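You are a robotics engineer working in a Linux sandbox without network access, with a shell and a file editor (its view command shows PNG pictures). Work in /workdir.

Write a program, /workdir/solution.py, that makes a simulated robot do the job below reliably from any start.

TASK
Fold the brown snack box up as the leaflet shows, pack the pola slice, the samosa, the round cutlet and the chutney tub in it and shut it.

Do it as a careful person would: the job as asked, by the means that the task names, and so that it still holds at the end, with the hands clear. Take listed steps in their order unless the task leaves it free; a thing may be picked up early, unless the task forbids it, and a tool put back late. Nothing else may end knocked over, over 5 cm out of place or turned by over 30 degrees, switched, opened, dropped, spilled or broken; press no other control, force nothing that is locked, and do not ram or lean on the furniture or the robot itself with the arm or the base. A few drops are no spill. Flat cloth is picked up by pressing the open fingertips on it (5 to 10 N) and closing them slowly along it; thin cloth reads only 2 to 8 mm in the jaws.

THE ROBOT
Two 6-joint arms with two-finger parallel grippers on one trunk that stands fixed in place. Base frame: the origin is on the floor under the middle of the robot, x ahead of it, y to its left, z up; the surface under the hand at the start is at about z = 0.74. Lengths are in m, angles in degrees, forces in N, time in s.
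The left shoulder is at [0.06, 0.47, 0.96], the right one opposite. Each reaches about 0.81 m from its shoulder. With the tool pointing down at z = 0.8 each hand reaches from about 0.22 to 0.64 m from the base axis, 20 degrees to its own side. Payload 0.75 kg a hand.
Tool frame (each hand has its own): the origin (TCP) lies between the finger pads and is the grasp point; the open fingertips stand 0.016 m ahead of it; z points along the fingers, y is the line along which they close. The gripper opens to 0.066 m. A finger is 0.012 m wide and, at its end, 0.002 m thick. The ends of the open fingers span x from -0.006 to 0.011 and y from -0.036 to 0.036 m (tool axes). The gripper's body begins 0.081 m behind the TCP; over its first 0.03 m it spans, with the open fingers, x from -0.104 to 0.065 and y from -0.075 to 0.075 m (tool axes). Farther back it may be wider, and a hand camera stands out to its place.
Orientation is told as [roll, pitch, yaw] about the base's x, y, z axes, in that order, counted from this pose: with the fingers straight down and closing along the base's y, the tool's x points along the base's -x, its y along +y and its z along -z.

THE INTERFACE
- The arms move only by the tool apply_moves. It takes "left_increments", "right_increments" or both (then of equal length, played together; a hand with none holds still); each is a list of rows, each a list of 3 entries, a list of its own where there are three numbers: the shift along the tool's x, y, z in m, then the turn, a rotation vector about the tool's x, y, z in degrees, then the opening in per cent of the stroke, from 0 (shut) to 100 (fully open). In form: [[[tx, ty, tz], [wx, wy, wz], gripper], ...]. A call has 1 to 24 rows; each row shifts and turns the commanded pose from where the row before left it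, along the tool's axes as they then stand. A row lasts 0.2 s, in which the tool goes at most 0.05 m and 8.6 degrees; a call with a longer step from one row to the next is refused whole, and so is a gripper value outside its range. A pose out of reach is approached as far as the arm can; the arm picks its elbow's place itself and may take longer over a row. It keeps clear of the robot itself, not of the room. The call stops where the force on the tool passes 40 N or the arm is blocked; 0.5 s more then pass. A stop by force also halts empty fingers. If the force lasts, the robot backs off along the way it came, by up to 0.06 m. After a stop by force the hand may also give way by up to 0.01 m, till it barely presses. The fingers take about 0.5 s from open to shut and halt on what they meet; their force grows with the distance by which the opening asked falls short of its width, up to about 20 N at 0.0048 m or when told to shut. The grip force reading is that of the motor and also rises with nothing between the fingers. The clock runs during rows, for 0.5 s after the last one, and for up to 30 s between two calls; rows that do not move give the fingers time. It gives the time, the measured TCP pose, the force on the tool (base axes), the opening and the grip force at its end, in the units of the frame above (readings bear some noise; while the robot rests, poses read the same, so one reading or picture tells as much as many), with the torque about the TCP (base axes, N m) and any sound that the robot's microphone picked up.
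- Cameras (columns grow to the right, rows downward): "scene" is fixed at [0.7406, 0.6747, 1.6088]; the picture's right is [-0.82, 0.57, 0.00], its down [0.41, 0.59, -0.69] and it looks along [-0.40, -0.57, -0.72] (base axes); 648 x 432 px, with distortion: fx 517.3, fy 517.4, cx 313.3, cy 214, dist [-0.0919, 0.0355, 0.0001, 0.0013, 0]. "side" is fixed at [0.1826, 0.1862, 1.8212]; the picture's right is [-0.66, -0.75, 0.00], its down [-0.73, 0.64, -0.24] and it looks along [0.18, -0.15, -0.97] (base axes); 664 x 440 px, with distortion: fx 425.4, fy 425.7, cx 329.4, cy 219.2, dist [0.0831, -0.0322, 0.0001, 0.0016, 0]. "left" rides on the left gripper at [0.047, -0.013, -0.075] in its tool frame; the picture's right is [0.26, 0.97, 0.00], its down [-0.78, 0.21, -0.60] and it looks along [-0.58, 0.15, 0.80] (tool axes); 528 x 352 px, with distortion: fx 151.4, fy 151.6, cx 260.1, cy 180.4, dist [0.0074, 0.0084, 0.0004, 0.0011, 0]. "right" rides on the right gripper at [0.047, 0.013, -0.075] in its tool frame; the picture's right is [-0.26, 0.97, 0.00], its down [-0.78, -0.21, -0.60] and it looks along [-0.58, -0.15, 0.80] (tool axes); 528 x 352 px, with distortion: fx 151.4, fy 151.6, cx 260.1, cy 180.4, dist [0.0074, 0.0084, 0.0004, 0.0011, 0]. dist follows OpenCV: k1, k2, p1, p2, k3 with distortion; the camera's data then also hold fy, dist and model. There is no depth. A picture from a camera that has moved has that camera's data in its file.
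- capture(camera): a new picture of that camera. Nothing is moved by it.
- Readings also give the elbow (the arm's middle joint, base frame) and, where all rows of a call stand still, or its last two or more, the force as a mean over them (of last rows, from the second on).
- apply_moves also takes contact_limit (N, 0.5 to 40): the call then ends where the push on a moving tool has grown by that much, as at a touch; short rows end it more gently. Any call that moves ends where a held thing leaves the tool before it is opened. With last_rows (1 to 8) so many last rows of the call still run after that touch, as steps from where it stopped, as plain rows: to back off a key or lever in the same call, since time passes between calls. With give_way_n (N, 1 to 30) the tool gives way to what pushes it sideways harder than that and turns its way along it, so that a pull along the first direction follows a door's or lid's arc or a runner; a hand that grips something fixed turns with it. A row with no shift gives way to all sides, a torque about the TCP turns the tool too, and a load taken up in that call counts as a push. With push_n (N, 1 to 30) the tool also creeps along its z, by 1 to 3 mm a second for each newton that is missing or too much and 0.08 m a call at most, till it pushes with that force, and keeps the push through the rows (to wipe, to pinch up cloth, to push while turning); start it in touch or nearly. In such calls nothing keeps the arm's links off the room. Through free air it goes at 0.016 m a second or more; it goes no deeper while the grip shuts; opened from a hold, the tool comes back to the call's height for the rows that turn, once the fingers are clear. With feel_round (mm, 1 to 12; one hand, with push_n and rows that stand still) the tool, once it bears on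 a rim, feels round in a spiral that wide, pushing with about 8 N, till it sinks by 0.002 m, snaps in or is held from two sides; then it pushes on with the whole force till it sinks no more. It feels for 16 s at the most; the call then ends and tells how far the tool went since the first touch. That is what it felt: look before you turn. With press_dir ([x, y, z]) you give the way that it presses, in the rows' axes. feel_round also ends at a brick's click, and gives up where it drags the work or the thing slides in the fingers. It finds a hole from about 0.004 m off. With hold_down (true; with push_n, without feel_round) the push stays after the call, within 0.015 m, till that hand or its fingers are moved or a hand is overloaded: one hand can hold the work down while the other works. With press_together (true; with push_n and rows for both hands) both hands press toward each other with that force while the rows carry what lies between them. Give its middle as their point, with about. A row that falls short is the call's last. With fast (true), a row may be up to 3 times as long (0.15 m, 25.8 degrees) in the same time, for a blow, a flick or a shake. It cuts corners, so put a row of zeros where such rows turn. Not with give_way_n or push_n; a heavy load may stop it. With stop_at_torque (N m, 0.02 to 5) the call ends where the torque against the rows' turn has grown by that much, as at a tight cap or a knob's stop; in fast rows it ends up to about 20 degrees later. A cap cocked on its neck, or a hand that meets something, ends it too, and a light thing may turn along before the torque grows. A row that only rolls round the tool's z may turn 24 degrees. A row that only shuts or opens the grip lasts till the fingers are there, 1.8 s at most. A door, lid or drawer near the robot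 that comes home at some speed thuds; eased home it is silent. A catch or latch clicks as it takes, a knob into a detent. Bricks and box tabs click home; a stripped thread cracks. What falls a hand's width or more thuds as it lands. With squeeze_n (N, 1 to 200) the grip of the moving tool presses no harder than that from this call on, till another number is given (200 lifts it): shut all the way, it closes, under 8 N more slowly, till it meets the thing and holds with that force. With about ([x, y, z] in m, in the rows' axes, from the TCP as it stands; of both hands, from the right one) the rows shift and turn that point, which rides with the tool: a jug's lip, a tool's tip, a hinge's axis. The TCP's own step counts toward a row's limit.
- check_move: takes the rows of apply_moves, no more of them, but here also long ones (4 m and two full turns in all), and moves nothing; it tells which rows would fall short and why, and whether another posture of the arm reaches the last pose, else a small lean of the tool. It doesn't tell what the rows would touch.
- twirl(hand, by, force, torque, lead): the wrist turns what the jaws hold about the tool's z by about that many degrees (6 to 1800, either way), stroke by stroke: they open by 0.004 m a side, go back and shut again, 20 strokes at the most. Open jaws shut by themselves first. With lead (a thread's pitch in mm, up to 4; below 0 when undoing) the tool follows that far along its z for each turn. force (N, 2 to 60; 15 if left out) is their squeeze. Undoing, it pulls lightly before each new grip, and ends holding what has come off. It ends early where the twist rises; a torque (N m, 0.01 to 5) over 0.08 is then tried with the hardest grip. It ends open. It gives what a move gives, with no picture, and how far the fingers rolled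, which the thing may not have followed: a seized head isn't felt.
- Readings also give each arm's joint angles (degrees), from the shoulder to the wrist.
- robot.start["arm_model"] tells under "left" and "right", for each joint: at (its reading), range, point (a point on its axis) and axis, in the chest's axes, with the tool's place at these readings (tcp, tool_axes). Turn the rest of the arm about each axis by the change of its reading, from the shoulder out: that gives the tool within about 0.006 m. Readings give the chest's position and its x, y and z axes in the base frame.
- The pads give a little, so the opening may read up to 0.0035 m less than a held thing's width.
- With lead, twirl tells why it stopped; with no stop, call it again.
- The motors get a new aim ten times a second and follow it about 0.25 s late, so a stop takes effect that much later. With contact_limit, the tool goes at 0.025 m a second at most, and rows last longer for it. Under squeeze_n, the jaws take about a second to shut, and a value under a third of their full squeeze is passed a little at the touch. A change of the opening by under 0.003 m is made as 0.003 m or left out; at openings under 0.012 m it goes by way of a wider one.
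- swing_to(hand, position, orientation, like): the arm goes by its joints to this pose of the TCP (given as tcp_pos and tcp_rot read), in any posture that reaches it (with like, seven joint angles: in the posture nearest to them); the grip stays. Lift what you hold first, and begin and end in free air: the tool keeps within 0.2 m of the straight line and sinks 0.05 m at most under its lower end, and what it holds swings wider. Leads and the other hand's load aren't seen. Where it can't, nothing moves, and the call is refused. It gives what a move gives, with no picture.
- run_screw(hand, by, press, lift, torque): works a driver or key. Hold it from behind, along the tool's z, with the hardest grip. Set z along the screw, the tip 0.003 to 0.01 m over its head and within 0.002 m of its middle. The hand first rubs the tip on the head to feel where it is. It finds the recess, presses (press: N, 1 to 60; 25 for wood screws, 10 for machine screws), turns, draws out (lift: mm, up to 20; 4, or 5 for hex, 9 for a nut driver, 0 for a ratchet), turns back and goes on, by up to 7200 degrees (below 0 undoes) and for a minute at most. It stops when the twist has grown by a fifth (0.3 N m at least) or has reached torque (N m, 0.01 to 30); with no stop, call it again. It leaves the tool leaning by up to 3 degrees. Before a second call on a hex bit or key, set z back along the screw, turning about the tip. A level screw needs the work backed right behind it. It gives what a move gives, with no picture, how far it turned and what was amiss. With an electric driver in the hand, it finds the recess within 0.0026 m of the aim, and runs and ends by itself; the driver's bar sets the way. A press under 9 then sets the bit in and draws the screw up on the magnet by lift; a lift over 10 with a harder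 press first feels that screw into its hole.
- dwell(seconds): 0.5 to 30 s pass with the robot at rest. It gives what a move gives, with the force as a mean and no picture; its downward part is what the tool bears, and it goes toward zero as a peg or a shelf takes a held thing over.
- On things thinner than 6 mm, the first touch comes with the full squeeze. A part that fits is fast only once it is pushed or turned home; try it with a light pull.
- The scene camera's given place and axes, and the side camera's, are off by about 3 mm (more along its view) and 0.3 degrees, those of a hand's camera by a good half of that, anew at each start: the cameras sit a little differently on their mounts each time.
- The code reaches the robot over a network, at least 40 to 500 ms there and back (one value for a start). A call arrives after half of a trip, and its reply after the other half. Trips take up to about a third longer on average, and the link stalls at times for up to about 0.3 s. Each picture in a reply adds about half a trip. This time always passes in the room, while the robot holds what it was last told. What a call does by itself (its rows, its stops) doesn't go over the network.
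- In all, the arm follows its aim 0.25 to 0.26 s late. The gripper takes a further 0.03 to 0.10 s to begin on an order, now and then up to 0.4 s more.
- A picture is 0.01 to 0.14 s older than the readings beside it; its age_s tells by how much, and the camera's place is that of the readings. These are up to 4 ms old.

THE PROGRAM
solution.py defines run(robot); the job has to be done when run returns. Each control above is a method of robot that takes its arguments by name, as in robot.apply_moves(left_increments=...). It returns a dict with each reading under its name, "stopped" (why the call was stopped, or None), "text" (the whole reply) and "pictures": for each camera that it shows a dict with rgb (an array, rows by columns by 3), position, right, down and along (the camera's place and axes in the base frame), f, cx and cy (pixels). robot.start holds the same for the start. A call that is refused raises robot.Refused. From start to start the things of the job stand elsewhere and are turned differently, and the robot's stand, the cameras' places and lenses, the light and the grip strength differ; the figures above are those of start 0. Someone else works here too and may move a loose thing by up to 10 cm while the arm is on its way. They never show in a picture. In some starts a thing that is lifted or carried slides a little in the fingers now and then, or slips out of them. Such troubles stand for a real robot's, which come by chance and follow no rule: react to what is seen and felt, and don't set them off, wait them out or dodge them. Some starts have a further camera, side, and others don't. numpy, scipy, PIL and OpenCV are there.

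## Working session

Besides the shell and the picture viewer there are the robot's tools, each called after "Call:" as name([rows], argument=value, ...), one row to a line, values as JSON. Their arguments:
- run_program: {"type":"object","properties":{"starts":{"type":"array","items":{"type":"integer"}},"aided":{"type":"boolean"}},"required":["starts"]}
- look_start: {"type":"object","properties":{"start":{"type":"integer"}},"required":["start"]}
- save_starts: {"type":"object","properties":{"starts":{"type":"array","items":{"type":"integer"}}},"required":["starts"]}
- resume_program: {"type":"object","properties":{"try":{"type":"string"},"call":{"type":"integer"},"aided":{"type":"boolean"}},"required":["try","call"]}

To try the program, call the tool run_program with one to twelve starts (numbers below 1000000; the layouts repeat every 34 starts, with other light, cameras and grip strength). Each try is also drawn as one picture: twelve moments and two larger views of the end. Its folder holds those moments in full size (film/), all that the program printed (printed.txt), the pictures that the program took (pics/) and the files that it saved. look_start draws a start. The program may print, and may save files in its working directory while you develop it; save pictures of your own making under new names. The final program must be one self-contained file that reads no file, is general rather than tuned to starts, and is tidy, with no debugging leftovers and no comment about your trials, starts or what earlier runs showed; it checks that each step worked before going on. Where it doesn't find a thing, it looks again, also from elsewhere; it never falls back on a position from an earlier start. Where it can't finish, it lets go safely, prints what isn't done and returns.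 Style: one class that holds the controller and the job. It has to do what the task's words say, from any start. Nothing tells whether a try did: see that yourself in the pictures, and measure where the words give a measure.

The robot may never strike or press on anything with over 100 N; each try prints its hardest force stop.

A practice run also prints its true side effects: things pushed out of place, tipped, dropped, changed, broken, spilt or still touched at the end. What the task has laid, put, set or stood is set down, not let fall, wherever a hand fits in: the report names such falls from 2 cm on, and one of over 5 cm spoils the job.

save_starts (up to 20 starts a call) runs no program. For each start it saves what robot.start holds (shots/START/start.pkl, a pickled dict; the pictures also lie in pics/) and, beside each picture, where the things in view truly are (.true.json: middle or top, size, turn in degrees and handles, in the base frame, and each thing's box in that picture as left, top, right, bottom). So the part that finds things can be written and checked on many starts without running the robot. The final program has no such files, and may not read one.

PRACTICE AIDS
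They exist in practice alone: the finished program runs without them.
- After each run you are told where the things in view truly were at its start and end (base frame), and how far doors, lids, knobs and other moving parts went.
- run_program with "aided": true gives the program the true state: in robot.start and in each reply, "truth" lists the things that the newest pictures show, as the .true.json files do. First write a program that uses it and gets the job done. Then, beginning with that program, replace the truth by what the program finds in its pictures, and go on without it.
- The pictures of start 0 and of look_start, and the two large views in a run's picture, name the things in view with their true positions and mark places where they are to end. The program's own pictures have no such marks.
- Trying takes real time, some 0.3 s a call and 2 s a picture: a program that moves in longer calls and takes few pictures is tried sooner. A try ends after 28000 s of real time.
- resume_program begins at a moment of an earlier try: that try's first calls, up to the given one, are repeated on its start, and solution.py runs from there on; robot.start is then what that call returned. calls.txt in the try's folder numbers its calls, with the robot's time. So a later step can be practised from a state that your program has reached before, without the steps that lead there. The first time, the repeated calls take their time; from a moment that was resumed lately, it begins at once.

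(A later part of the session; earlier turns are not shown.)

```bash
cd /workdir && cat src/d_control.py
```

```text
# ---------------------------------------------------------------- the job

OTHER = dict(left='right', right='left')
PARKED = dict(left=np.array([0.3, 0.6, 1.0]), right=np.array([0.3, -0.45, 1.0]))
SET = 0.575             # the share of a fold that a crease keeps
LOCKED = dict({name: 89.6 for name in CREASES if 'side' in name or 'front' in name}, top=78.5, inner=100.5)
HALF_ROLLED = [dict(front=wall, top=48, inner=inner) for wall in range(20, 70, 4) for inner in range(12, 81, 8)]
ROLLED = [dict(front=wall, top=76, inner=102) for wall in (85, 89)]
LID_FOLDS = ([dict(back=back, lid=-2) for back in range(20, 50, 3)] + [dict(back=87, lid=lid) for lid in range(45, 94, 3)]
             + [dict(back=back, lid=lid) for back in range(40, 85, 5) for lid in range(5, 65, 5)])
SPOTS = [(0.039, 0.041), (0.028, 0.03), (-0.041, 0.041), (0.041, -0.04), (-0.04, -0.04), (-0.05, 0.03), (0.03, -0.05),
         (-0.05, -0.05), (0, 0.045), (0.045, 0), (0, -0.045), (-0.045, 0), (0, 0)]

# For each stage: the least x of the box's middle, how far that must be from the table's edge, the range of its y, how
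# far before it the table must be free, and points of the box with the hand that works there and its longest reach.
STAGES = {
    'blank': (0.35, 0.05, (0.0, 0.24), 0, [('left', 0.0965, 0, 0.55)]),
    'sides': (0.4, 0.105, (0.0, 0.28), 0, [('left', 0.0965, -0.145, 0.575)]),
    'lifting': (0.365, 0.06, (0.0, 0.2), 0.2, [('right', 0, -0.1, 0.56), ('left', 0, 0.04, 0.58)]),
    'front': (0.365, 0.06, (0.0, 0.2), 0.16, [('right', 0, -0.1, 0.555), ('left', 0, 0.04, 0.58)]),
    'lid': (0.387, 0.1, (0.05, 0.2), 0, [('left', 0.11, 0.25, 0.54), ('right', 0, -0.01, 0.66)]),
    'packing': (0.375, 0.06, (0.02, 0.2), 0.125, [('right', 0.04, 0.04, 0.665), ('left', 0, 0.02, 0.6)]),
}


class Failure(Exception):
    """A step that could not be done."""


class BoxPacker:
    PARTS = dict(left=slice(BOX_SIZE, BOX_SIZE + 18), right=slice(BOX_SIZE + 18, BOX_SIZE + 36),
                 scene=slice(BOX_SIZE + 36, BOX_SIZE + 42), side=slice(BOX_SIZE + 42, BOX_SIZE + 48))

    def __init__(self, robot):
        self.robot = robot
        self.arms = {hand: make_arm(robot.start, hand) for hand in HANDS}
        self.fixed = {name: np.zeros(6) for name in ('scene', 'side') if name in robot.start['pictures']}
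        self.doubt = np.diag(np.r_[np.zeros(BOX_SIZE), ARM_DOUBT, ARM_DOUBT, ([0.004] * 3 + [0.005] * 3) * 2] ** 2)
        self.box = self.table_edge = self.room = None
        self.unsure = {}            # crease -> the folds that it may have by now
        self.packed = {}            # food -> its outline in the box's frame
        self.clicks = 0
        self.note(robot.start)
        for arm in self.arms.values():
            arm.aim = arm.q

    # ------------------------------------------------------------ moving

    def note(self, reply):
        self.reading = reply
        self.clicks += sum(line.count('click') for line in reply['text'].splitlines() if line.startswith('heard'))
        for hand, arm in self.arms.items():
            arm.q, _ = inverse(arm, np.array(reply[hand + '_tcp_pos']), from_rpy(reply[hand + '_tcp_rot']),
                               np.radians(reply[hand + '_joint angles'])[JOINTS])

    def pose(self, hand):
        """Where the tool is."""
        return true_pose(self.arms[hand], self.arms[hand].q)

    def aimed(self, hand):
        """Where the tool was last sent."""
        return true_pose(self.arms[hand], self.arms[hand].aim)

    def sync(self, hand):
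        """Make the robot's commanded pose known again; the hand must be in free air."""
        arm = self.arms[hand]
        p, R, _, _ = forward(arm, arm.q - give(arm, arm.q, np.zeros(6)))
        angles = Rotation.from_matrix(R @ DOWN).as_euler('xyz', degrees=True)
        self.note(self.robot.swing_to(hand=hand, position=p.tolist(), orientation=angles.tolist(),
                                      like=self.reading[hand + '_joint angles']))
        arm.command, arm.aim, arm.heading, arm.trim, arm.load = (p, R), arm.q, np.zeros(6), np.zeros(6), np.zeros(6)
        arm.adrift = False

    def rows_to(self, hand, q, opening, load):
        """Rows that bring the joints to q, with their friction and their give made up for."""
        arm = self.arms[hand]
        arm.heading = np.clip(arm.heading + (q - arm.aim) / np.radians(0.06), -1, 1)
        arm.aim, arm.opening, arm.load = q, opening, load
        p, R, _, _ = forward(arm, q - give(arm, q, load) + LAG * arm.heading + arm.trim)
        here, facing = arm.command
        twist = rotvec(facing.T @ R)
        count = int(max(np.linalg.norm(p - here) / 0.048, np.degrees(np.linalg.norm(twist)) / 8.4)) + 1
        arm.command = p, R
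        return [[((facing @ spin(twist * i / count)).T @ (p - here) / count).tolist(),
                 np.degrees(twist / count).tolist(), float(np.clip(100 * opening / STROKE, 0, 100))]
                for i in range(count)]

    def play(self, hand, rows, **options):
        for first in range(0, len(rows), 24):
            self.note(self.robot.apply_moves(**{hand + '_increments': rows[first:first + 24]}, **options))
            if self.reading['stopped'] or 'out of reach' in self.reading['text']:
                self.drop_commands()
                raise Failure(f'the {hand} arm was stopped')

    def drop_commands(self):
        """After a stop the robot goes on from where the tools are."""
        for hand, arm in self.arms.items():
            arm.command, arm.adrift, arm.opening = forward(arm, arm.q)[:2], True, self.reading[hand + '_opening']
            arm.aim, arm.heading, arm.trim, arm.load = arm.q, np.zeros(6), np.zeros(6), np.zeros(6)

    def path_rows(self, hand, stops, speed=0.15, rate=35):
        """Rows along straight lines through stops: dicts of p, R, opening and load, each kept if left out."""
        arm, rows = self.arms[hand], []
        before = dict(vars(arm))
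        for stop in stops:
            (here, facing), load = self.aimed(hand), arm.load
            p, R = stop.get('p', here), stop.get('R', facing)
            twist = rotvec(R @ facing.T)
            count = int(max(np.linalg.norm(p - here) / speed, np.degrees(np.linalg.norm(twist)) / rate) / 0.2) + 1
            count = max(count, stop.get('rows', 1))
            for t in np.arange(1, count + 1) / count:
                q, miss = joints_for(arm, here + t * (p - here), spin(t * twist) @ facing, arm.aim)
                if miss > 0.004:
                    vars(arm).update(before)
                    raise Failure(f'the {hand} arm cannot reach {np.round(p, 3)}')
                rows += self.rows_to(hand, q, stop.get('opening', arm.opening),
                                     load + t * (stop.get('load', load) - load))
        return rows

    def follow(self, hand, stops, speed=0.15, rate=35, **options):
        self.play(hand, self.path_rows(hand, stops, speed, rate), **options)

    def headroom(self, p, least):
        """The height at which a tool over p is clear of the card and of all else that lies on the table."""
        if self.box is None:
            return TABLE + least
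        card = card_points(self.box)
        off = np.maximum(np.linalg.norm(card[:, :2] - p[:2], axis=1) - 0.08, 0)
        return max(TABLE + least, (card[:, 2] - off).max() + 0.033)

    def above(self, hand, p, R, least):
        """The point over p that has headroom, drawn toward the shoulder as far as the reach demands."""
        arm = self.arms[hand]
        high = np.r_[p[:2], max(p[2], self.headroom(p, least))]
        for _ in range(12):
            if high[0] < 0.3 or posture(arm, high, R, 12) is not None:
                break
            high = high + 0.005 * unit((arm.points[1] - high) * [1, 1, 0])
        return high

    def travel(self, hand, p, R, opening=None, least=0.085, level=False):
        """Go to a pose by the joints, over the top of everything; level keeps a load flat."""
        arm = self.arms[hand]
        goal = posture(arm, self.above(hand, p, R, least), R, 8)
        if goal is None:
            raise Failure(f'the {hand} arm cannot reach {np.round(p, 3)}')
        if not self.arms[OTHER[hand]].load.any() and abs(p[1]) < 0.4:
            self.park(OTHER[hand])
        here, facing = self.aimed(hand)
        rows = self.path_rows(hand, [dict(p=self.above(hand, here, facing, least), load=np.zeros(6))])
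        if arm.adrift:
            self.play(hand, rows)
            self.sync(hand)
            rows = []
        start, arm.trim = arm.aim, np.zeros(6)
        count = int(np.degrees(abs(goal - start) / [4.5, 5, 6, 7, 7, 8]).max()) + 1
        for t in np.arange(1, count + 1) / count:
            q = start + t * (goal - start)
            point, axes = true_pose(arm, q)
            point[2] = max(point[2], self.headroom(point, least))
            upright = spin(np.cross(axes @ unit(facing[2] + t * (R[2] - facing[2])), Z)) @ axes
            for wish in [upright] * level + [axes]:
                raised, miss = joints_for(arm, point, wish, q)
                if miss < 0.01:
                    q = raised
                    break
            rows += self.rows_to(hand, q, arm.opening if opening is None else opening, np.zeros(6))
        self.play(hand, rows)
        if np.linalg.norm(self.aimed(hand)[0] - p) > 0.001:
            self.follow(hand, [dict(p=p, R=R)])

    def park(self, hand):
        """Take a hand out of the other one's way and out of the cameras' sight of the box."""
        if np.linalg.norm(self.pose(hand)[0] - PARKED[hand]) > 0.03:
            self.travel(hand, PARKED[hand], DOWN, STROKE, 0.12)

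    def settle(self, hand, within=0.0012, tries=4):
        """In free air, work off what the joints still miss of their aim."""
        arm = self.arms[hand]
        for _ in range(tries):
            miss = arm.aim - arm.q
            if np.linalg.norm(self.pose(hand)[0] - self.aimed(hand)[0]) < within and abs(miss).max() < 0.008:
                break
            off = abs(miss) > np.radians(0.06)
            onward = off & (miss * arm.heading > 0)
            arm.trim = arm.trim + miss * np.where(onward, 1, 0.3 * off)
            arm.heading = np.where(off & ~onward, np.sign(miss), arm.heading)
            self.play(hand, self.rows_to(hand, arm.aim, arm.opening, arm.load))

    def give_in(self, hand):
        """In touch, accept the tool's place as it is, so that only the load asked for acts on it."""
        arm = self.arms[hand]
        off = np.r_[self.pose(hand)[0] - self.aimed(hand)[0], 0, 0, 0]
        arm.trim = arm.trim + np.linalg.solve(forward(arm, arm.q)[2], off)

    def style(self, hand, poses, leans=(0, 10, -10, 20, -20, 30, -30)):
        """The way round and the lean in which the arm goes most easily through poses(flip, lean), or None."""
        arm, costs = self.arms[hand], {}
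        for lean in leans:
            if costs and abs(lean) > min(costs.values()):
                break
            for flip in (1, -1):
                path = poses(flip, lean)
                joints = track(arm, path)
                if joints is not None:
                    q = np.degrees(joints)
                    low = min((pose['p'] + HAND @ pose['R'].T)[:, 2].min() for pose in path) - TABLE
                    costs[flip, lean] = (abs(lean) + 2 * max(0, 35 - q[:, 2].min()) + 2 * max(0, 22 - abs(q[:, 4]).min())
                                         + 500 * max(0, 0.04 - low) + 0.03 * abs(q[0, 5] - np.degrees(arm.aim[5]))
                                         + 0.02 * abs(q[:, 5]).max())
        return min(costs, key=costs.get, default=None)

    def let_go(self, hand, opening, rise=0.03):
        """Ease the grip, stop pressing, open the jaws and draw back along the fingers."""
        eased = min(opening, max(self.reading[hand + '_opening'] + 0.005, 0.012))
        p, R = self.aimed(hand)
        self.follow(hand, [dict(opening=eased, rows=3), dict(load=np.zeros(6)), dict(p=p - 0.004 * R[:, 2]),
                           dict(opening=opening, rows=2), dict(p=p - rise * R[:, 2])], speed=0.08, squeeze_n=200)

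    def withdraw(self):
        """Let go of whatever the hands hold or press, and park them."""
        for hand in HANDS:
            for _ in range(3):
                try:
                    if np.linalg.norm(self.pose(hand)[0] - PARKED[hand]) > 0.03:
                        self.let_go(hand, min(STROKE, self.reading[hand + '_opening'] + 0.012), 0.025)
                        self.arms[hand].laden = False
                        self.park(hand)
                    break
                except (Failure, self.robot.Refused):
                    self.drop_commands()

    # ------------------------------------------------------------ looking

    def view(self, camera, picture=None):
        """A picture from where its camera is believed to be, and how that place follows from the errors."""
        picture = picture or self.robot.capture(camera=camera)['pictures'][camera]
        follows = np.zeros((6, len(self.doubt)))
        if camera in self.fixed:
            view = make_view(picture)
            follows[:, self.PARTS[camera]] = np.eye(6)
            return dict(moved_view(view, view['position'], self.fixed[camera]), follows=follows)
        arm = self.arms[camera]
        view = make_view(picture, arm.mount, self.reading[camera + '_opening'], arm.laden)
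        q, _ = inverse(arm, *view['tool'], arm.q)
        p, R = true_pose(arm, q)
        lever = R @ (arm.mount[0] + arm.error[12:15])
        stand, mount = np.eye(6), np.kron(np.eye(2), R)
        stand[:3, 3:], mount[:3, 3:] = -cross_matrix(p - arm.points[1]), cross_matrix(lever) @ R
        follows[:, self.PARTS[camera]] = np.hstack([forward(arm, q + arm.error[:6])[2], stand, mount])
        return dict(view, position=p + lever, axes=arm.mount[1] @ (R @ spin(arm.error[15:])).T, tool=(p, R),
                    follows=follows)

    def fit(self, views, box, shift, twist, reaches, unsure=()):
        """One fit of the box, from a guess that may be off by shift (m) and twist (degrees)."""
        creases = [(4 if name in self.unsure else 1.2) * (abs(box[name]) > 0.5 and name not in unsure) for name in CREASES]
        loose = np.r_[shift, shift, 0, 0, 0, np.radians([twist] + creases), np.zeros(len(self.doubt) - BOX_SIZE)]
        doubt = self.doubt + np.diag(loose ** 2)
        follows = np.vstack([np.eye(BOX_SIZE, len(doubt))] + [view['follows'] for view in views])
        jitter = np.concatenate([[1e-6] * BOX_SIZE] + [[0.0002] * 3 + [0.0003] * 3 if view['tool'] is None
                                                       else [0.0007] * 3 + [0.003] * 3 for view in views])
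        prior = follows @ doubt @ follows.T + np.diag(jitter ** 2)
        state, posterior, support = fit_box(box, views, prior, reaches, unsure)
        gain = np.linalg.solve(prior, follows @ doubt).T
        change = gain @ state
        found, visible = np.sum(list(support.values()), 0)
        seen = [moved_view(view, pivot(view), motion) for view, motion in zip(views, state[BOX_SIZE:].reshape(-1, 6))]
        return SimpleNamespace(box=moved_box(box, change), change=change, support=support, views=seen, found=found,
                               doubt=doubt - gain @ (prior - posterior) @ gain.T, share=found / max(visible, 60))

    def accept(self, fit):
        self.box, self.doubt = fit.box, (fit.doubt + fit.doubt.T) / 2
        self.doubt[6:BOX_SIZE] = self.doubt[:, 6:BOX_SIZE] = 0
        for hand, arm in self.arms.items():
            arm.error = arm.error + fit.change[self.PARTS[hand]]
        for name in self.fixed:
            self.fixed[name] = self.fixed[name] + fit.change[self.PARTS[name]]

    def look(self, *cameras, lost=False):
        """Find the box anew and measure the creases that have been worked on; returns how far it had moved."""
        views, before = [self.view(camera) for camera in cameras], self.box
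        fit = self.fit(views, before, 0.006, 2, (16, 12, 8, 5, 3, 3), self.unsure)
        if lost or fit.share < 0.6:
            views += [self.view(camera) for camera in self.fixed if camera not in cameras]
            guesses = [before] + [search_box(some, before, before['p'] - 0.15, before['p'] + 0.15,
                                             yaw_of(before['R']) + np.arange(-40, 41, 4))
                                  for some in (views, views[-len(self.fixed):])]
            fit = max((self.fit(views, guess, 0.012, 4, (20, 16, 12, 8, 5, 3, 3), self.unsure) for guess in guesses),
                      key=lambda fit: fit.share)
        self.check(fit)
        if fit.share < 0.45:
            raise Failure('the box is not to be made out')
        if self.unsure:
            box = dict(fit.box)
            for name in sorted(self.unsure, key=CREASES.index):
                box.update(max(self.unsure[name], key=lambda folds: fold_score(fit.views, dict(box, **folds), name)))
            fit = self.fit(views, box, 0.004, 1.5, (5, 3, 3))
        self.accept(fit)
        self.unsure = {}
        return np.linalg.norm(self.box['p'] - before['p']) + 0.1 * np.linalg.norm(rotvec(self.box['R'] @ before['R'].T))

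    def may_be(self, name, low, high, step=3):
        """Have the next look measure a crease between these angles."""
        self.unsure[name] = [{name: angle} for angle in np.arange(low, high + 1, step)]

    def approach(self, hand, pose, opening=STROKE):
        """Hover at a pose and look from there; what was planned holds only if the box is still about where it was."""
        self.travel(hand, pose['p'], pose['R'], opening)
        if self.look(hand) > 0.025:
            raise Failure('the box has moved')

    def view_from(self, hand, point, height, yaw=0, roll=0):
        """Go over a point to look at it, with the tool leaning and drawn toward the shoulder as far as it must."""
        outward = unit((point - self.arms[hand].points[1]) * [1, 1, 0])
        heading = turn(outward, roll) @ turn(Z, np.degrees(np.arctan2(outward[1], outward[0])) + yaw) @ DOWN
        for lean, short in [(lean, 0) for lean in (0, 10, 20, 30)] + [(35, 0.02 * n) for n in range(12)]:
            R = turn(np.cross(outward, Z), lean) @ heading
            p = point - short * outward - height * R[:, 2]
            p[2] = max(p[2], self.headroom(p, 0.085))
            if posture(self.arms[hand], p, R, 25) is not None:
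                break
        self.travel(hand, p, R, STROKE)

    def at(self, *point):
        """A point of the box's frame (m, z from the table) in the base frame."""
        return self.box['p'] + self.box['R'] @ (np.array(point) - CARD / 2 * Z)

    # ------------------------------------------------------------ the work place

    def survey(self):
        """Find the blank, learn from it how the arms truly stand, and map the table."""
        for hand in HANDS:
            self.sync(hand)
            self.park(hand)
        views = [self.view(camera) for camera in self.fixed]
        self.find_blank(views)
        for hand, middle in (('right', -0.13), ('left', 0.02)):
            for height, yaw, roll in ((0.16, 0, 0), (0.12, -65, 15), (0.12, 60, -15), (0.1, -25, -5)):
                self.view_from(hand, self.at(0, middle, 0), height, yaw, roll)
                picture, doubt = self.robot.capture(camera=hand)['pictures'][hand], self.doubt
                self.accept(self.fit([self.view(hand, picture)], self.box, 0, 0, (25, 25, 25, 16, 16, 12, 8, 5, 3)))
                self.doubt = doubt
                fit = self.fit([self.view(hand, picture)], self.box, 0, 0, (8, 5, 3, 3))
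                self.check(fit)
                if fit.share < 0.4:
                    raise Failure('the blank is not to be made out')
                self.accept(fit)
                views += fit.views
        self.table_edge, self.room = map_table(views, self.box)

    def find_blank(self, views):
        for _ in range(2):
            guess = search_box(views, flat_box(0, 0, 0), (0.2, -0.3), (0.75, 0.5), range(-180, 180, 4))
            fit = self.fit(views, guess, 0.01, 3, (8, 8, 5, 3, 3))
            self.check(fit)
            if fit.share > 0.5:
                return self.accept(fit)
            self.view_from('left', np.array([0.4, 0.15, TABLE]), 0.28)
            views = [self.view(camera) for camera in ('left', *self.fixed)]
        raise Failure('the blank is not to be seen')

    def place_box(self, stage):
        """Slide the box, unless it already lies well, to where the hands reach the points of a stage of the work."""
        nearest, support, span, free, reaches = STAGES[stage]
        outline = np.r_[(card_points(self.box)[::4] - self.box['p']) @ self.box['R'], [(-0.02, -free, 0), (0.02, -free, 0)]]
        flat = max(self.box['near side'], self.box['far side']) < 60

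        def cost(places, yaw):
            points, R = places[:, None] + outline @ turn(Z, yaw).T, turn(Z, yaw)[:2, :2]
            crowded = 0.02 - self.room(points) - np.minimum(points[..., 2] - TABLE, 0.02) * (points[..., 1] < places[:, 1:2])
            terms = [10 * crowded.max(1), 3 * (nearest - places[:, 0]), 5 * (self.table_edge + support - places[:, 0]),
                     span[0] - places[:, 1], places[:, 1] - span[1]]
            terms += [np.linalg.norm(places[:, :2] + R @ [x, y] - self.arms[hand].points[1, :2], axis=1) - most
                      for hand, x, y, most in reaches]
            return np.maximum(terms, 0).sum(0)

        for _ in range(4):
            here, yaw = self.box['p'], yaw_of(self.box['R'])
            places = np.array([(x, y, here[2]) for x in np.arange(0.3, 0.56, 0.005) for y in np.arange(-0.06, 0.36, 0.005)])
            costs = cost(places, yaw * flat)
            snug = np.max([cost(places + step, yaw * flat) for step in (0.01 * X, -0.01 * X, 0.012 * Y, -0.012 * Y)], 0)
            best = np.argmin(costs + 0.3 * snug + 0.01 * np.linalg.norm(places - here, axis=1))
            if (flat or abs(yaw) < 7) and cost(here[None], yaw)[0] < costs[best] + (0.06 if flat else 0.015):
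                return
            self.trace('left', f'place {stage} {I(places[best][:2] * 1000)} {costs[best]:.3f} now {cost(here[None], yaw)[0]:.3f}')
            self.lift_off('left')
            (self.drag_blank if flat else self.shift_box)(places[best])

    def drag_blank(self, place):
        """Wipe the flat blank toward a place with the fingertips, which it follows by a little over half."""
        def pose(share, flip, lean, up=0.0, force=0.0):
            point = self.at(0, y, CARD + up) + (share / 0.6 - 1 / 3) * shift
            return pressing(tip_at(point, jaws_across(crease_frame(self.box, 'back'), 0, flip, lean)), point, -force * Z)

        shift = (place - self.box['p']) * min(1, 0.11 / np.linalg.norm(place - self.box['p']))
        for y in (0.03, 0.12, 0.22):
            style = self.style('left', lambda *style: [pose(0, *style, 0.07), pose(0, *style), pose(1, *style)], (0, 15, -15))
            if style:
                break
        else:
            raise Failure('the blank is out of reach')
        self.approach('left', pose(0, *style, 0.07))
        self.follow('left', [pose(0, *style, 0.008)], speed=0.08)
        self.follow('left', [pose(0, *style), dict(pose(0, *style, force=11), rows=3), pose(1, *style, force=11)], speed=0.05)
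        self.lift_off('left')
        self.box['p'] = self.box['p'] + shift
        self.look('left', lost=True)

    def shift_box(self, place):
        """Take a standing wall by its faces and slide the box to another place, square to the table."""
        def grip(share, flip, lean, height=0.022):
            box = dict(self.box, p=self.box['p'] + share * (place - self.box['p']),
                       R=turn(Z, (1 - share) * yaw_of(self.box['R'])))
            crease = crease_frame(box, name, along)
            out = -0.003 if name == 'front' else 0.008 / np.tan(np.radians(box[name]))
            return tip_at(in_plane(crease, out, height), jaws_across(crease, 0, flip, lean))

        for hand, name, along in (('left', 'near side', 0), ('left', 'far side', 0), ('left', 'far side', -0.06),
                                  ('left', 'near side', 0.06), ('right', 'front', 0), ('right', 'near side', -0.05)):
            style = self.box[name] >= 60 and self.style(hand, lambda *style: [
                grip(0, *style, 0.07), grip(0, *style), grip(0.5, *style), grip(1, *style), grip(1, *style, 0.07)],
                (0, 10, -10, 20, -20))
            if style:
                break
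        else:
            raise Failure('no wall of the box is within reach')
        self.approach(hand, grip(0, *style, 0.07), 0.05)
        self.follow(hand, [grip(0, *style, 0.055), grip(0, *style), dict(opening=0, rows=4)], speed=0.08, squeeze_n=12)
        self.trace(hand, f'grip {name} {along} {style}')
        if self.reading[hand + '_opening'] > 0.001:
            self.follow(hand, [grip(share, *style) for share in (0.25, 0.5, 0.75, 1)] + [dict(rows=2)], speed=0.08, rate=15)
            self.box.update(p=place, R=np.eye(3))
        self.let_go(hand, 0.04, 0.05)
        self.look(hand)
```

```bash
cd /workdir && cat src/e_fold.py
```

```text
    # ------------------------------------------------------------ folding flaps that lie on the table

    def bearing(self, hand):
        """How hard the tool reads to press down."""
        return self.reading[hand + '_wrist_force'][2]

    def flap_way(self, name):
        """The place along a crease, the style and the most tilt with which the left hand can rock its flap, or None."""
        back = -np.sign(PANELS[name]['axis'][1]) * (-1 if 'side' in name else 0)
        for most in (42, 37, 32):
            for along in dict.fromkeys((0.0, 0.035 * back, 0.07 * back)):
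                crease = crease_frame(self.box, name, along)
                style = crease.hinge[0] > self.table_edge - 0.003 and self.style('left', lambda flip, lean: [
                    tip_at(in_plane(crease, out, up), jaws_across(crease, tilt, flip, lean))
                    for out, up, tilt in ((crease.length - 0.029, 0.06, -3), (crease.length - 0.029, 0, -3),
                                          (0.012, 0.015, most), (-0.003, 0, most))],
                    (0, 10, -10) if along != 0.07 * back else (0, 10, -10, 20, -20, 30, -30))
                if style:
                    return along, style, most
        return None

    def fold_flap(self, name, goal, least, stage):
        """Rock a flap up and curl it over to the goal, until it stays at the least angle."""
        for count in range(12):
            if count == 0 or self.flap_way(name) is None or (stage == 'blank' and self.box[name] >= 60):
                stage = 'sides' if stage == 'blank' and self.box[name] >= 60 else stage
                self.place_box(stage)
            way = self.flap_way(name)
            if way is None:
                raise Failure(f'the {name} is out of reach')
            crease = crease_frame(self.box, name, way[0])
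            out = max(crease.length * np.cos(np.radians(crease.angle)) - 0.029, -0.012)
            self.approach('left', tip_at(in_plane(crease, out, 0.066), jaws_across(crease, 0, *way[1])))
            angle = self.box[name]
            if angle < least:
                self.may_be(name, max(angle - 6, 0), min(angle + 75, 105))
                if angle < 29:
                    self.rock(name, *way, goal, (0, 0.4, -0.3)[count % 3])
                elif self.curl(name, way[0], goal):
                    goal = min(goal + 4, 170)
                self.look('left')
            if self.box[name] >= least:
                return
        raise Failure(f'the {name} does not stay up')

    def unhook(self, pose, tilt, width):
        """Open the jaws about the fingertip that stands on the card, and lift them off."""
        self.follow('left', [dict(pose(tilt + t * (20 - tilt), width + t * (STROKE - width), 12),
                                  opening=width + t * (STROKE - width)) for t in np.linspace(0, 1, 9)[1:]], squeeze_n=200)
        p, _ = self.aimed('left')
        self.follow('left', [dict(load=np.zeros(6)), dict(p=p + 0.01 * Z), dict(p=p + 0.055 * Z)], speed=0.08)
        self.trace('left', 'off')

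    def rock(self, name, along, style, most, goal, nudge):
        """With one finger pressing at the crease, shut the other on the flap's edge and rock both inward.

        A low flap follows by friction, for which the outer finger must reach down to the table and the arm
        pushes inward as well; a higher one slides into the jaws."""
        hand, (flip, lean), crease = 'left', style, crease_frame(self.box, name, along)
        edge = (in_plane(crease, crease.length, -CARD / 2, crease.angle) - crease.hinge) @ crease.out
        press, push, inset, least = (27, 8, 0.004, edge - 0.012) if crease.angle < 12 else (22, 0, 0.002, 0)
        least = max(least, crease.length * np.cos(np.radians(goal)))
        level = nudge - np.degrees(0.0028 / (edge + inset)) if crease.angle < 4 else -3

        def pose(tilt, opening, force, push=0.0, outward=0.008):
            point = in_plane(crease, -inset, CARD / 2)
            return pressing(tip_at(point, jaws_across(crease, tilt, flip, lean), -flip * opening / 2),
                            point + outward * crease.out, -force * Z - push * crease.out)

        start, wide = pose(level, edge + inset, 0), min(STROKE, edge + inset + 0.01)
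        self.follow(hand, [dict(start, p=start['p'] + 0.006 * Z, opening=wide)], speed=0.08)
        self.settle(hand)
        self.follow(hand, [start, dict(pose(level, edge + inset, 7, 0, 0.02), rows=2), dict(opening=edge + inset, rows=3)],
                    speed=0.03)
        self.trace(hand, f'touch {along} {style} {most} {level:.1f}')
        self.give_in(hand)
        force = 7
        for _ in range(2):
            force = min(press, force + min(11, 32 - self.bearing(hand)))
            self.follow(hand, [dict(load=pose(level, edge, force)['load'], rows=2)])
            self.trace(hand, f'press {force:.0f}')
        self.follow(hand, [dict(opening=least, rows=4 if push else 6), dict(load=pose(level, edge, force, push)['load'], rows=2)],
                    squeeze_n=8 if push else 15)
        self.trace(hand, f'pinch {np.degrees(np.arcsin(flip * self.pose(hand)[1][2, 1])):.1f}')
        width = self.reading[hand + '_opening'] + 0.002
        most = np.clip(goal - max(25, np.degrees(np.arccos(min(1, (width - inset) / crease.length)))), level + 1, most)
        self.follow(hand, [dict(rows=1)] + [pose(tilt, width, force - max(tilt - 15, 0) / 7, push)
                                            for tilt in np.linspace(level, most, 10)[1:]] + [dict(rows=3)], squeeze_n=15)
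        self.trace(hand, 'rock')
        self.unhook(pose, most, self.reading[hand + '_opening'] + 0.002)

    def curl(self, name, along, goal):
        """With one finger standing well inside a raised flap, lift and push it over with the other.

        Returns whether the jaws could get as far as the goal from the flap's present angle."""
        hand, crease = 'left', crease_frame(self.box, name, along)

        def pose(flip, lean, tilt, opening, force=0.0, grip=0.0, push=0.0):
            stand = pressing(tip_at(point, jaws_across(crease, tilt, flip, lean), -flip * opening / 2), point, -force * Z)
            outer = point + opening * turn(crease.axis, tilt) @ crease.out
            shove = pressing(stand, outer, -push * (Z + 0.3 * crease.out))['load'] - pressing(stand, point, -push * Z)['load']
            return dict(stand, load=stand['load'] + shove, opening=opening - grip)

        for most in (33, 28, 23, 18):
            inset, way = curl_plan(crease.length, crease.angle, most, goal)
            point = in_plane(crease, -inset, CARD / 2)
            style = self.style(hand, lambda *style: [pose(*style, way[0, 1], STROKE), pose(*style, *way[len(way) // 2, 1:]),
                                                     pose(*style, *way[-1, 1:])])
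            if style:
                break
        else:
            raise Failure(f'the {name} is out of reach')
        start = pose(*style, way[0, 1], STROKE)
        self.travel(hand, start['p'] + 0.006 * Z, start['R'], STROKE, 0.08)
        self.settle(hand)
        self.follow(hand, [start, dict(pose(*style, way[0, 1], STROKE, 16), rows=3)], speed=0.03)
        force = 23 + np.clip(19 - self.bearing(hand), -10, 8)
        self.trace(hand, f'anchor {inset * 1000:.0f} {style} {most} {force:.0f}')
        self.follow(hand, [dict(pose(*style, way[0, 1], STROKE, force), rows=2)])
        for part in np.array_split(way, min(5, len(way))):
            self.follow(hand, [pose(*style, tilt, width, force, np.interp(fold, [50, 90], [0.004, 0.0025]),
                                    np.interp(fold, [115, 150], [0, 12])) for fold, tilt, width in part],
                        rate=25, squeeze_n=11 if part[-1, 0] < 75 else 16 if part[-1, 0] < 130 else 200)
            force = min(32, force + 0.7 * ((20 if part[-1, 0] < 105 else 22) - self.bearing(hand)))
            self.trace(hand, f'curl {I(part[-1] * [1, 1, 1000])} {force:.0f}')
        self.follow(hand, [dict(rows=14)])
        self.trace(hand, 'dwell')
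        self.follow(hand, [dict(load=pose(*style, *way[-1, 1:], 12)['load'], rows=2)])
        self.unhook(lambda *where: pose(*style, *where), *way[-1, 1:])
        return way[-1, 0] > goal - 1

    # ------------------------------------------------------------ ears and front wall

    def turn_ear(self, name, goal):
        """Take an ear by its faces and turn it about its upright crease to this angle and back."""
        hand, side = 'left', PANELS[name]['parent']

        def grip(fold, flip, lean, depth=0.0, force=0.0):
            crease = crease_frame(dict(self.box, **{side: 87}) if self.box[name] < 45 else self.box, name)
            down = -crease.axis * np.sign(crease.axis[2])
            across = turn(crease.axis, fold) @ crease.up
            along = turn(across, lean) @ down
            R = np.array([np.cross(flip * across, along), flip * across, along]).T
            return pressing(tip_at(in_plane(crease, 0.045, 0, fold) + depth * down, R), crease.hinge, force * down)

        style = self.style(hand, lambda *style: [grip(fold, *style) for fold in np.linspace(self.box[name], goal, 5)],
                           (0, 6, -6, 12, -12))
        if style is None:
            raise Failure(f'the {name} is out of reach')
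        self.may_be(name, self.box[name] - 45, self.box[name] + 9)
        self.approach(hand, grip(self.box[name], *style, -0.045), 0.04)
        angle = self.box[name]
        self.may_be(name, angle - 6, 111)
        self.follow(hand, [grip(angle, *style, -0.035), grip(angle, *style), dict(opening=0, rows=4)], speed=0.08,
                    squeeze_n=200)
        self.trace(hand, f'grip {style}')
        if self.reading[hand + '_opening'] > 0.001:
            self.may_be(name, 45, 111)
            self.follow(hand, [grip(fold, *style, 0, 4) for fold in np.linspace(angle, goal, 2 + int((goal - angle) / 8))]
                        + [dict(rows=15)], rate=45)
            self.trace(hand, f'ear {goal:.0f}')
            self.follow(hand, [grip(fold, *style, 0, 4) for fold in np.linspace(goal, goal * 0.6, 7)[1:]], rate=45)
        self.let_go(hand, 0.03, 0.05)
        self.follow(hand, [dict(opening=STROKE, rows=3)])
        self.look(hand)

    def hold_down(self, hand, y, force):
        """Press on the base with both fingers, leaning away from the other hand, and stay there."""
        def pose(flip, lean, up=0.0):
            return tip_at(self.at(0, y, CARD + up), jaws_across(crease_frame(self.box, 'near side'), 0, flip, lean))

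        style = next(style for style in ((1, 32), (1, -32), (-1, 32), (-1, -32))
                     if pose(*style)['R'][2, 0] > 0 and (pose(*style)['R'][1, 2] < 0) == (hand == 'left'))
        self.approach(hand, pose(*style, 0.07), 0.04)
        self.follow(hand, [pose(*style, 0.01)], speed=0.1)
        self.follow(hand, [pose(*style), dict(pressing(pose(*style), self.at(0, y, CARD), -force * Z), rows=3)], speed=0.04)
        self.trace(hand, 'hold')

    def lift_off(self, hand):
        """Take a hand that presses on something back along its fingers."""
        p, R = self.aimed(hand)
        if self.arms[hand].load.any():
            self.follow(hand, [dict(load=np.zeros(6), rows=2), dict(p=p - 0.03 * R[:, 2]), dict(p=p - 0.09 * R[:, 2])],
                        speed=0.1)

    def lift_front(self):
        """Lift the front wall by the edge of its flange with one fingertip."""
        def stroke(wall, flip, lean, force=0.0, off=0.0, up=0.0):
            crease, inner = crease_frame(self.box, 'front'), self.box['inner'] + 4.5 * force
            R, t = panel_frames(dict(self.box, front=wall, top=2.5 * force, inner=inner))['inner']
            down = -turn(crease.axis, max(70, wall + 2.5 * force + inner)) @ crease.out
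            point = (t + R @ [0, -0.2025, -CARD / 2] + np.interp(wall, [30, 72], [reach, 0.022]) * down
                     + off * crease.out + up * Z)
            return dict(pressing(tip_at(point, jaws_across(crease, -20, flip, lean), flip * STROKE / 2), point,
                                 force * turn(crease.axis, 30) @ R[:, 2]), opening=STROKE)

        def way(*style):
            wall = self.box['front']
            return ([stroke(wall, *style, 0, 0.012, up) for up in (0.07, 0.02, 0)]
                    + [stroke(wall, *style), dict(stroke(wall, *style, 1.5), rows=3)]
                    + [stroke(angle, *style, 3.5) for angle in np.linspace(wall, 88, 10)[1:]])

        hand = 'right'
        reach = np.clip(0.0465 * np.sin(np.radians(self.box['front'] + self.box['inner'])) - 0.002, 0.006, 0.014)
        style = self.style(hand, way)
        if style is None:
            raise Failure('the front wall is out of reach')
        self.approach(hand, way(*style)[0])
        stops = way(*style)
        self.may_be('front', 0, 60, 2)
        self.follow(hand, stops[1:3], speed=0.08)
        self.settle(hand)
        self.trace(hand, f'under {style} {reach * 1000:.0f}')
        self.follow(hand, stops[3:] + [dict(rows=10)], speed=0.06)
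        self.trace(hand, 'lifted')
        self.follow(hand, [stroke(70, *style, 1.5), stroke(50, *style), stroke(50, *style, 0, 0.012),
                           stroke(50, *style, 0, 0.012, 0.04)], speed=0.1)
        self.trace(hand, 'off')
        self.look(hand)

    def crease_top(self, depth=0.005, last=(15, 103)):
        """Clamp the flange together with the narrow top of the front wall, and bend the crease below that."""
        def grip(wall, slope, flip, lean, out=0.0, opening=CARD, effort=0.0):
            crease = crease_frame(self.box, 'front')
            hinge, way = in_plane(crease, 0.048, 0, wall), turn(crease.axis, slope) @ crease.out
            pose = tip_at(hinge + out * way, jaws_across(crease, slope - 90, flip, lean), flip * min(opening - CARD, 0.04) / 2)
            bend = effort * 0.27
            force = (np.clip(0.007 * (wall - start), -0.25, 0.25) - bend) / 0.048 * turn(crease.axis, wall) @ crease.up
            return dict(pose, load=pressing(pose, hinge, force)['load'] + np.r_[0, 0, 0, bend * crease.axis], opening=opening)

        hand, start = 'right', self.box['front']
        slope = start + self.box['inner']
        style = self.style(hand, lambda *style: [grip(start, slope, *style, 0.065), grip(start, slope, *style),
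                                                 grip(*last, *style)])
        if style is None:
            raise Failure('the front wall is out of reach')
        self.approach(hand, grip(start, slope, *style, 0.065, STROKE))
        self.unsure['front'] = [dict(front=wall, top=top) for wall in range(15, 61, 3) for top in range(0, 67, 6)]
        self.follow(hand, [grip(start, slope, *style, -depth, STROKE)], speed=0.08)
        self.settle(hand)
        self.trace(hand, f'around {style}')
        self.follow(hand, [grip(start, slope, *style, -depth, opening) for opening in np.linspace(0.043, CARD, 7)]
                    + [dict(opening=0, rows=3)], squeeze_n=200)
        self.trace(hand, 'clamp')
        for part in np.array_split(np.linspace(0, 1, 13)[1:], 6):
            self.follow(hand, [dict(grip(start + t * t * (last[0] - start), slope + t * (last[1] - slope), *style,
                                         -depth * (1 - t), CARD, min(1, 5 * t)), opening=0) for t in part], speed=0.05)
            self.trace(hand, f'lower {part[-1]:.2f}')
        self.follow(hand, [dict(rows=12)])
        self.trace(hand, 'dwell')
        self.follow(hand, [dict(grip(40, 100, *style), opening=0)], speed=0.05)
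        self.let_go(hand, STROKE, 0.065)
        self.trace(hand, 'off')
        self.look(hand)

    def keep_on(self, hand, stop, **options):
        """Go to a stop while the other hand presses, also if the card slips in the jaws, which ends both hands' effort."""
        before = {each: dict(zip('pR', self.aimed(each)), load=arm.load, opening=arm.opening, rows=2)
                  for each, arm in self.arms.items()}
        for tries_left in (2, 1, 0):
            try:
                return self.follow(hand, [{**before[hand], **stop}], 0.05, **options)
            except Failure:
                if not (tries_left and 'left the tool' in str(self.reading['stopped'])):
                    raise
            self.sync(OTHER[hand])
            self.follow(OTHER[hand], [before[OTHER[hand]]])
            self.sync(hand)

    def roll_front(self):
        """Push the front wall up by its flange and fold that in over the ears.

        A first stroke close to the wall bends the crease below the narrow top, a second one that of the flange."""
        def on_flange(wall, top, inner, lever):
            R, t = panel_frames(dict(self.box, front=wall, top=top, inner=inner))['inner']
            return t + R @ [0, -0.156 - lever, -CARD / 2], R[:, 2]

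        def raised(share, flip, lean, off=0.0, up=0.0):
            """The inner fingertip on the flange, this far on the way to the upright wall."""
            crease, box = crease_frame(self.box, 'front'), self.box
            point, normal = on_flange(box['front'] + share * (89 - box['front']), box['top'] + 13 * share,
                                      box['inner'] + 6 * share, 0.023)
            point = point - off * normal + up * Z
            return dict(pressing(tip_at(point, jaws_across(crease, -26, flip, lean), -flip * 0.027), point,
                                 5 * share * turn(crease.axis, -20) @ normal), opening=0.054)

        def rolled(total, lever, force, flip, lean):
            """The inner fingertip on the flange, folded this far from the upright wall, and the outer one behind that."""
            crease, top = crease_frame(self.box, 'front'), np.interp(total, [80, 125], [60, 92])
            inner, normal = on_flange(89, top, total - top, lever)
            span = in_plane(crease, min(0.038, (inner - crease.hinge)[2]), -CARD / 2, 89) - inner
            tilt = max(-26, np.degrees(np.arctan2(span[2], span @ crease.out)))
            opening = np.linalg.norm(span) + np.interp(total, [122, 130], [0.008, 0])
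            pose = tip_at(inner, jaws_across(crease, tilt, flip, lean), -flip * opening / 2)
            prop = (total > 126) * max(0, 0.24 - np.cross(inner - crease.hinge, force * normal) @ crease.axis) / 0.038
            load = (pressing(pose, inner, force * normal)['load']
                    + pressing(pose, in_plane(crease, 0, 0.038), -prop * crease.out)['load'])
            return dict(pose, load=load, opening=opening - 0.0025)

        def way(*style):
            free = self.box['top'] + self.box['inner']
            first, second = np.minimum([free + 28, free + 62], [125, 146]), min(free + 30, 125)
            return ([raised(0, *style, 0.01, up) for up in (0.03, 0)]
                    + [raised(share, *style) for share in np.linspace(0, 1, 7)]
                    + [rolled(total, 0.023, 8, *style) for total in np.linspace(*first, 4)]
                    + [rolled(second, lever, 3, *style) for lever in (0.025, 0.036)]
                    + [rolled(total, 0.037, np.interp(total, [135, 155], [6, 0]), *style)
                       for total in np.linspace(second, 146, 7)[1:]])

        hand = 'right'
        style = self.style(hand, lambda *style: way(*style) + [self.astride_front(8, *style), self.astride_front(0, *style),
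                                                               self.astride_front(0, *style, 0.06)])
        if style is None:
            raise Failure('the front wall is out of reach')
        self.approach(hand, way(*style)[0])
        stops = way(*style)
        self.unsure['front'] = HALF_ROLLED
        self.follow(hand, stops[1:2], speed=0.08)
        self.settle(hand)
        for stop in stops[2:]:
            self.keep_on(hand, stop, squeeze_n=200)
            self.trace(hand, f'roll {stop["opening"] * 1000:.0f}')
        self.seat_tabs(style)

    def astride_front(self, tilt, flip, lean, up=0.0):
        """The jaws on both sides of the rolled front wall, tilted inward."""
        crease = crease_frame(self.box, 'front')
        R = jaws_across(crease, tilt, flip, lean)
        return dict(tip_at(in_plane(crease, -0.0045, 0.033 + up) + 0.015 * R[:, 2], R), load=np.zeros(6))

    def seat_tabs(self, style):
        """Pinch the rolled wall shut. Tilting the jaws outward eases its tabs over the base, and back drags them down."""
        hand = 'right'
        for _ in range(3):
            for stop in (dict(self.astride_front(8, *style), opening=0.024, rows=3), dict(opening=0, rows=3),
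                         dict(self.astride_front(-3, *style), rows=6)):
                self.keep_on(hand, stop, squeeze_n=200)
                self.trace(hand, 'pinch')
            if self.reading[hand + '_opening'] < 0.0105:
                self.unsure['front'] = HALF_ROLLED + ROLLED
                self.keep_on(hand, dict(self.astride_front(8, *style), rows=6))
                self.trace(hand, 'seat')
                self.bear_down(hand, 25, 0.004)
                break
        self.follow(hand, [dict(opening=0.03, rows=3), self.astride_front(0, *style),
                           dict(self.astride_front(0, *style, 0.02), opening=STROKE), self.astride_front(0, *style, 0.06)],
                    speed=0.08)
        self.trace(hand, 'off')
        if self.clicks:
            self.box, self.unsure = dict(self.box, **LOCKED), {}
        self.look(hand)

    def bear_down(self, hand, most, sink, **options):
        """Press down ever harder till both tabs have clicked, the tool sinks by so much or it bears this force."""
        height, force = self.pose(hand)[0][2], 6.0
        for _ in range(9):
            if self.clicks > 1 or self.bearing(hand) > most - 2 or self.pose(hand)[0][2] < height - sink:
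                break
            self.keep_on(hand, dict(load=np.r_[-force * Z, 0, 0, 0], rows=3), **options)
            self.trace(hand, f'bear {force:.0f}')
            force += min(7, most - self.bearing(hand))
        self.keep_on(hand, dict(load=np.zeros(6), rows=2))

    def press_front(self):
        """Press on the top of the rolled front wall till its tabs click."""
        def above(height, flip, lean):
            return tip_at(in_plane(crease_frame(self.box, 'front'), -0.004, height),
                          jaws_across(crease_frame(self.box, 'near side'), 0, flip, lean))

        hand = 'right'
        style = self.style(hand, lambda *style: [above(0.085, *style), above(0.045, *style)], (0, 6, -6))
        if style is None:
            raise Failure('the front wall is out of reach')
        self.approach(hand, above(0.085, *style))
        self.follow(hand, [above(0.057, *style)], speed=0.06)
        self.settle(hand)
        self.follow(hand, [above(0.0505, *style)], speed=0.03)
        self.bear_down(hand, 31, 0.007)
        self.follow(hand, [above(0.085, *style)], speed=0.08)
```

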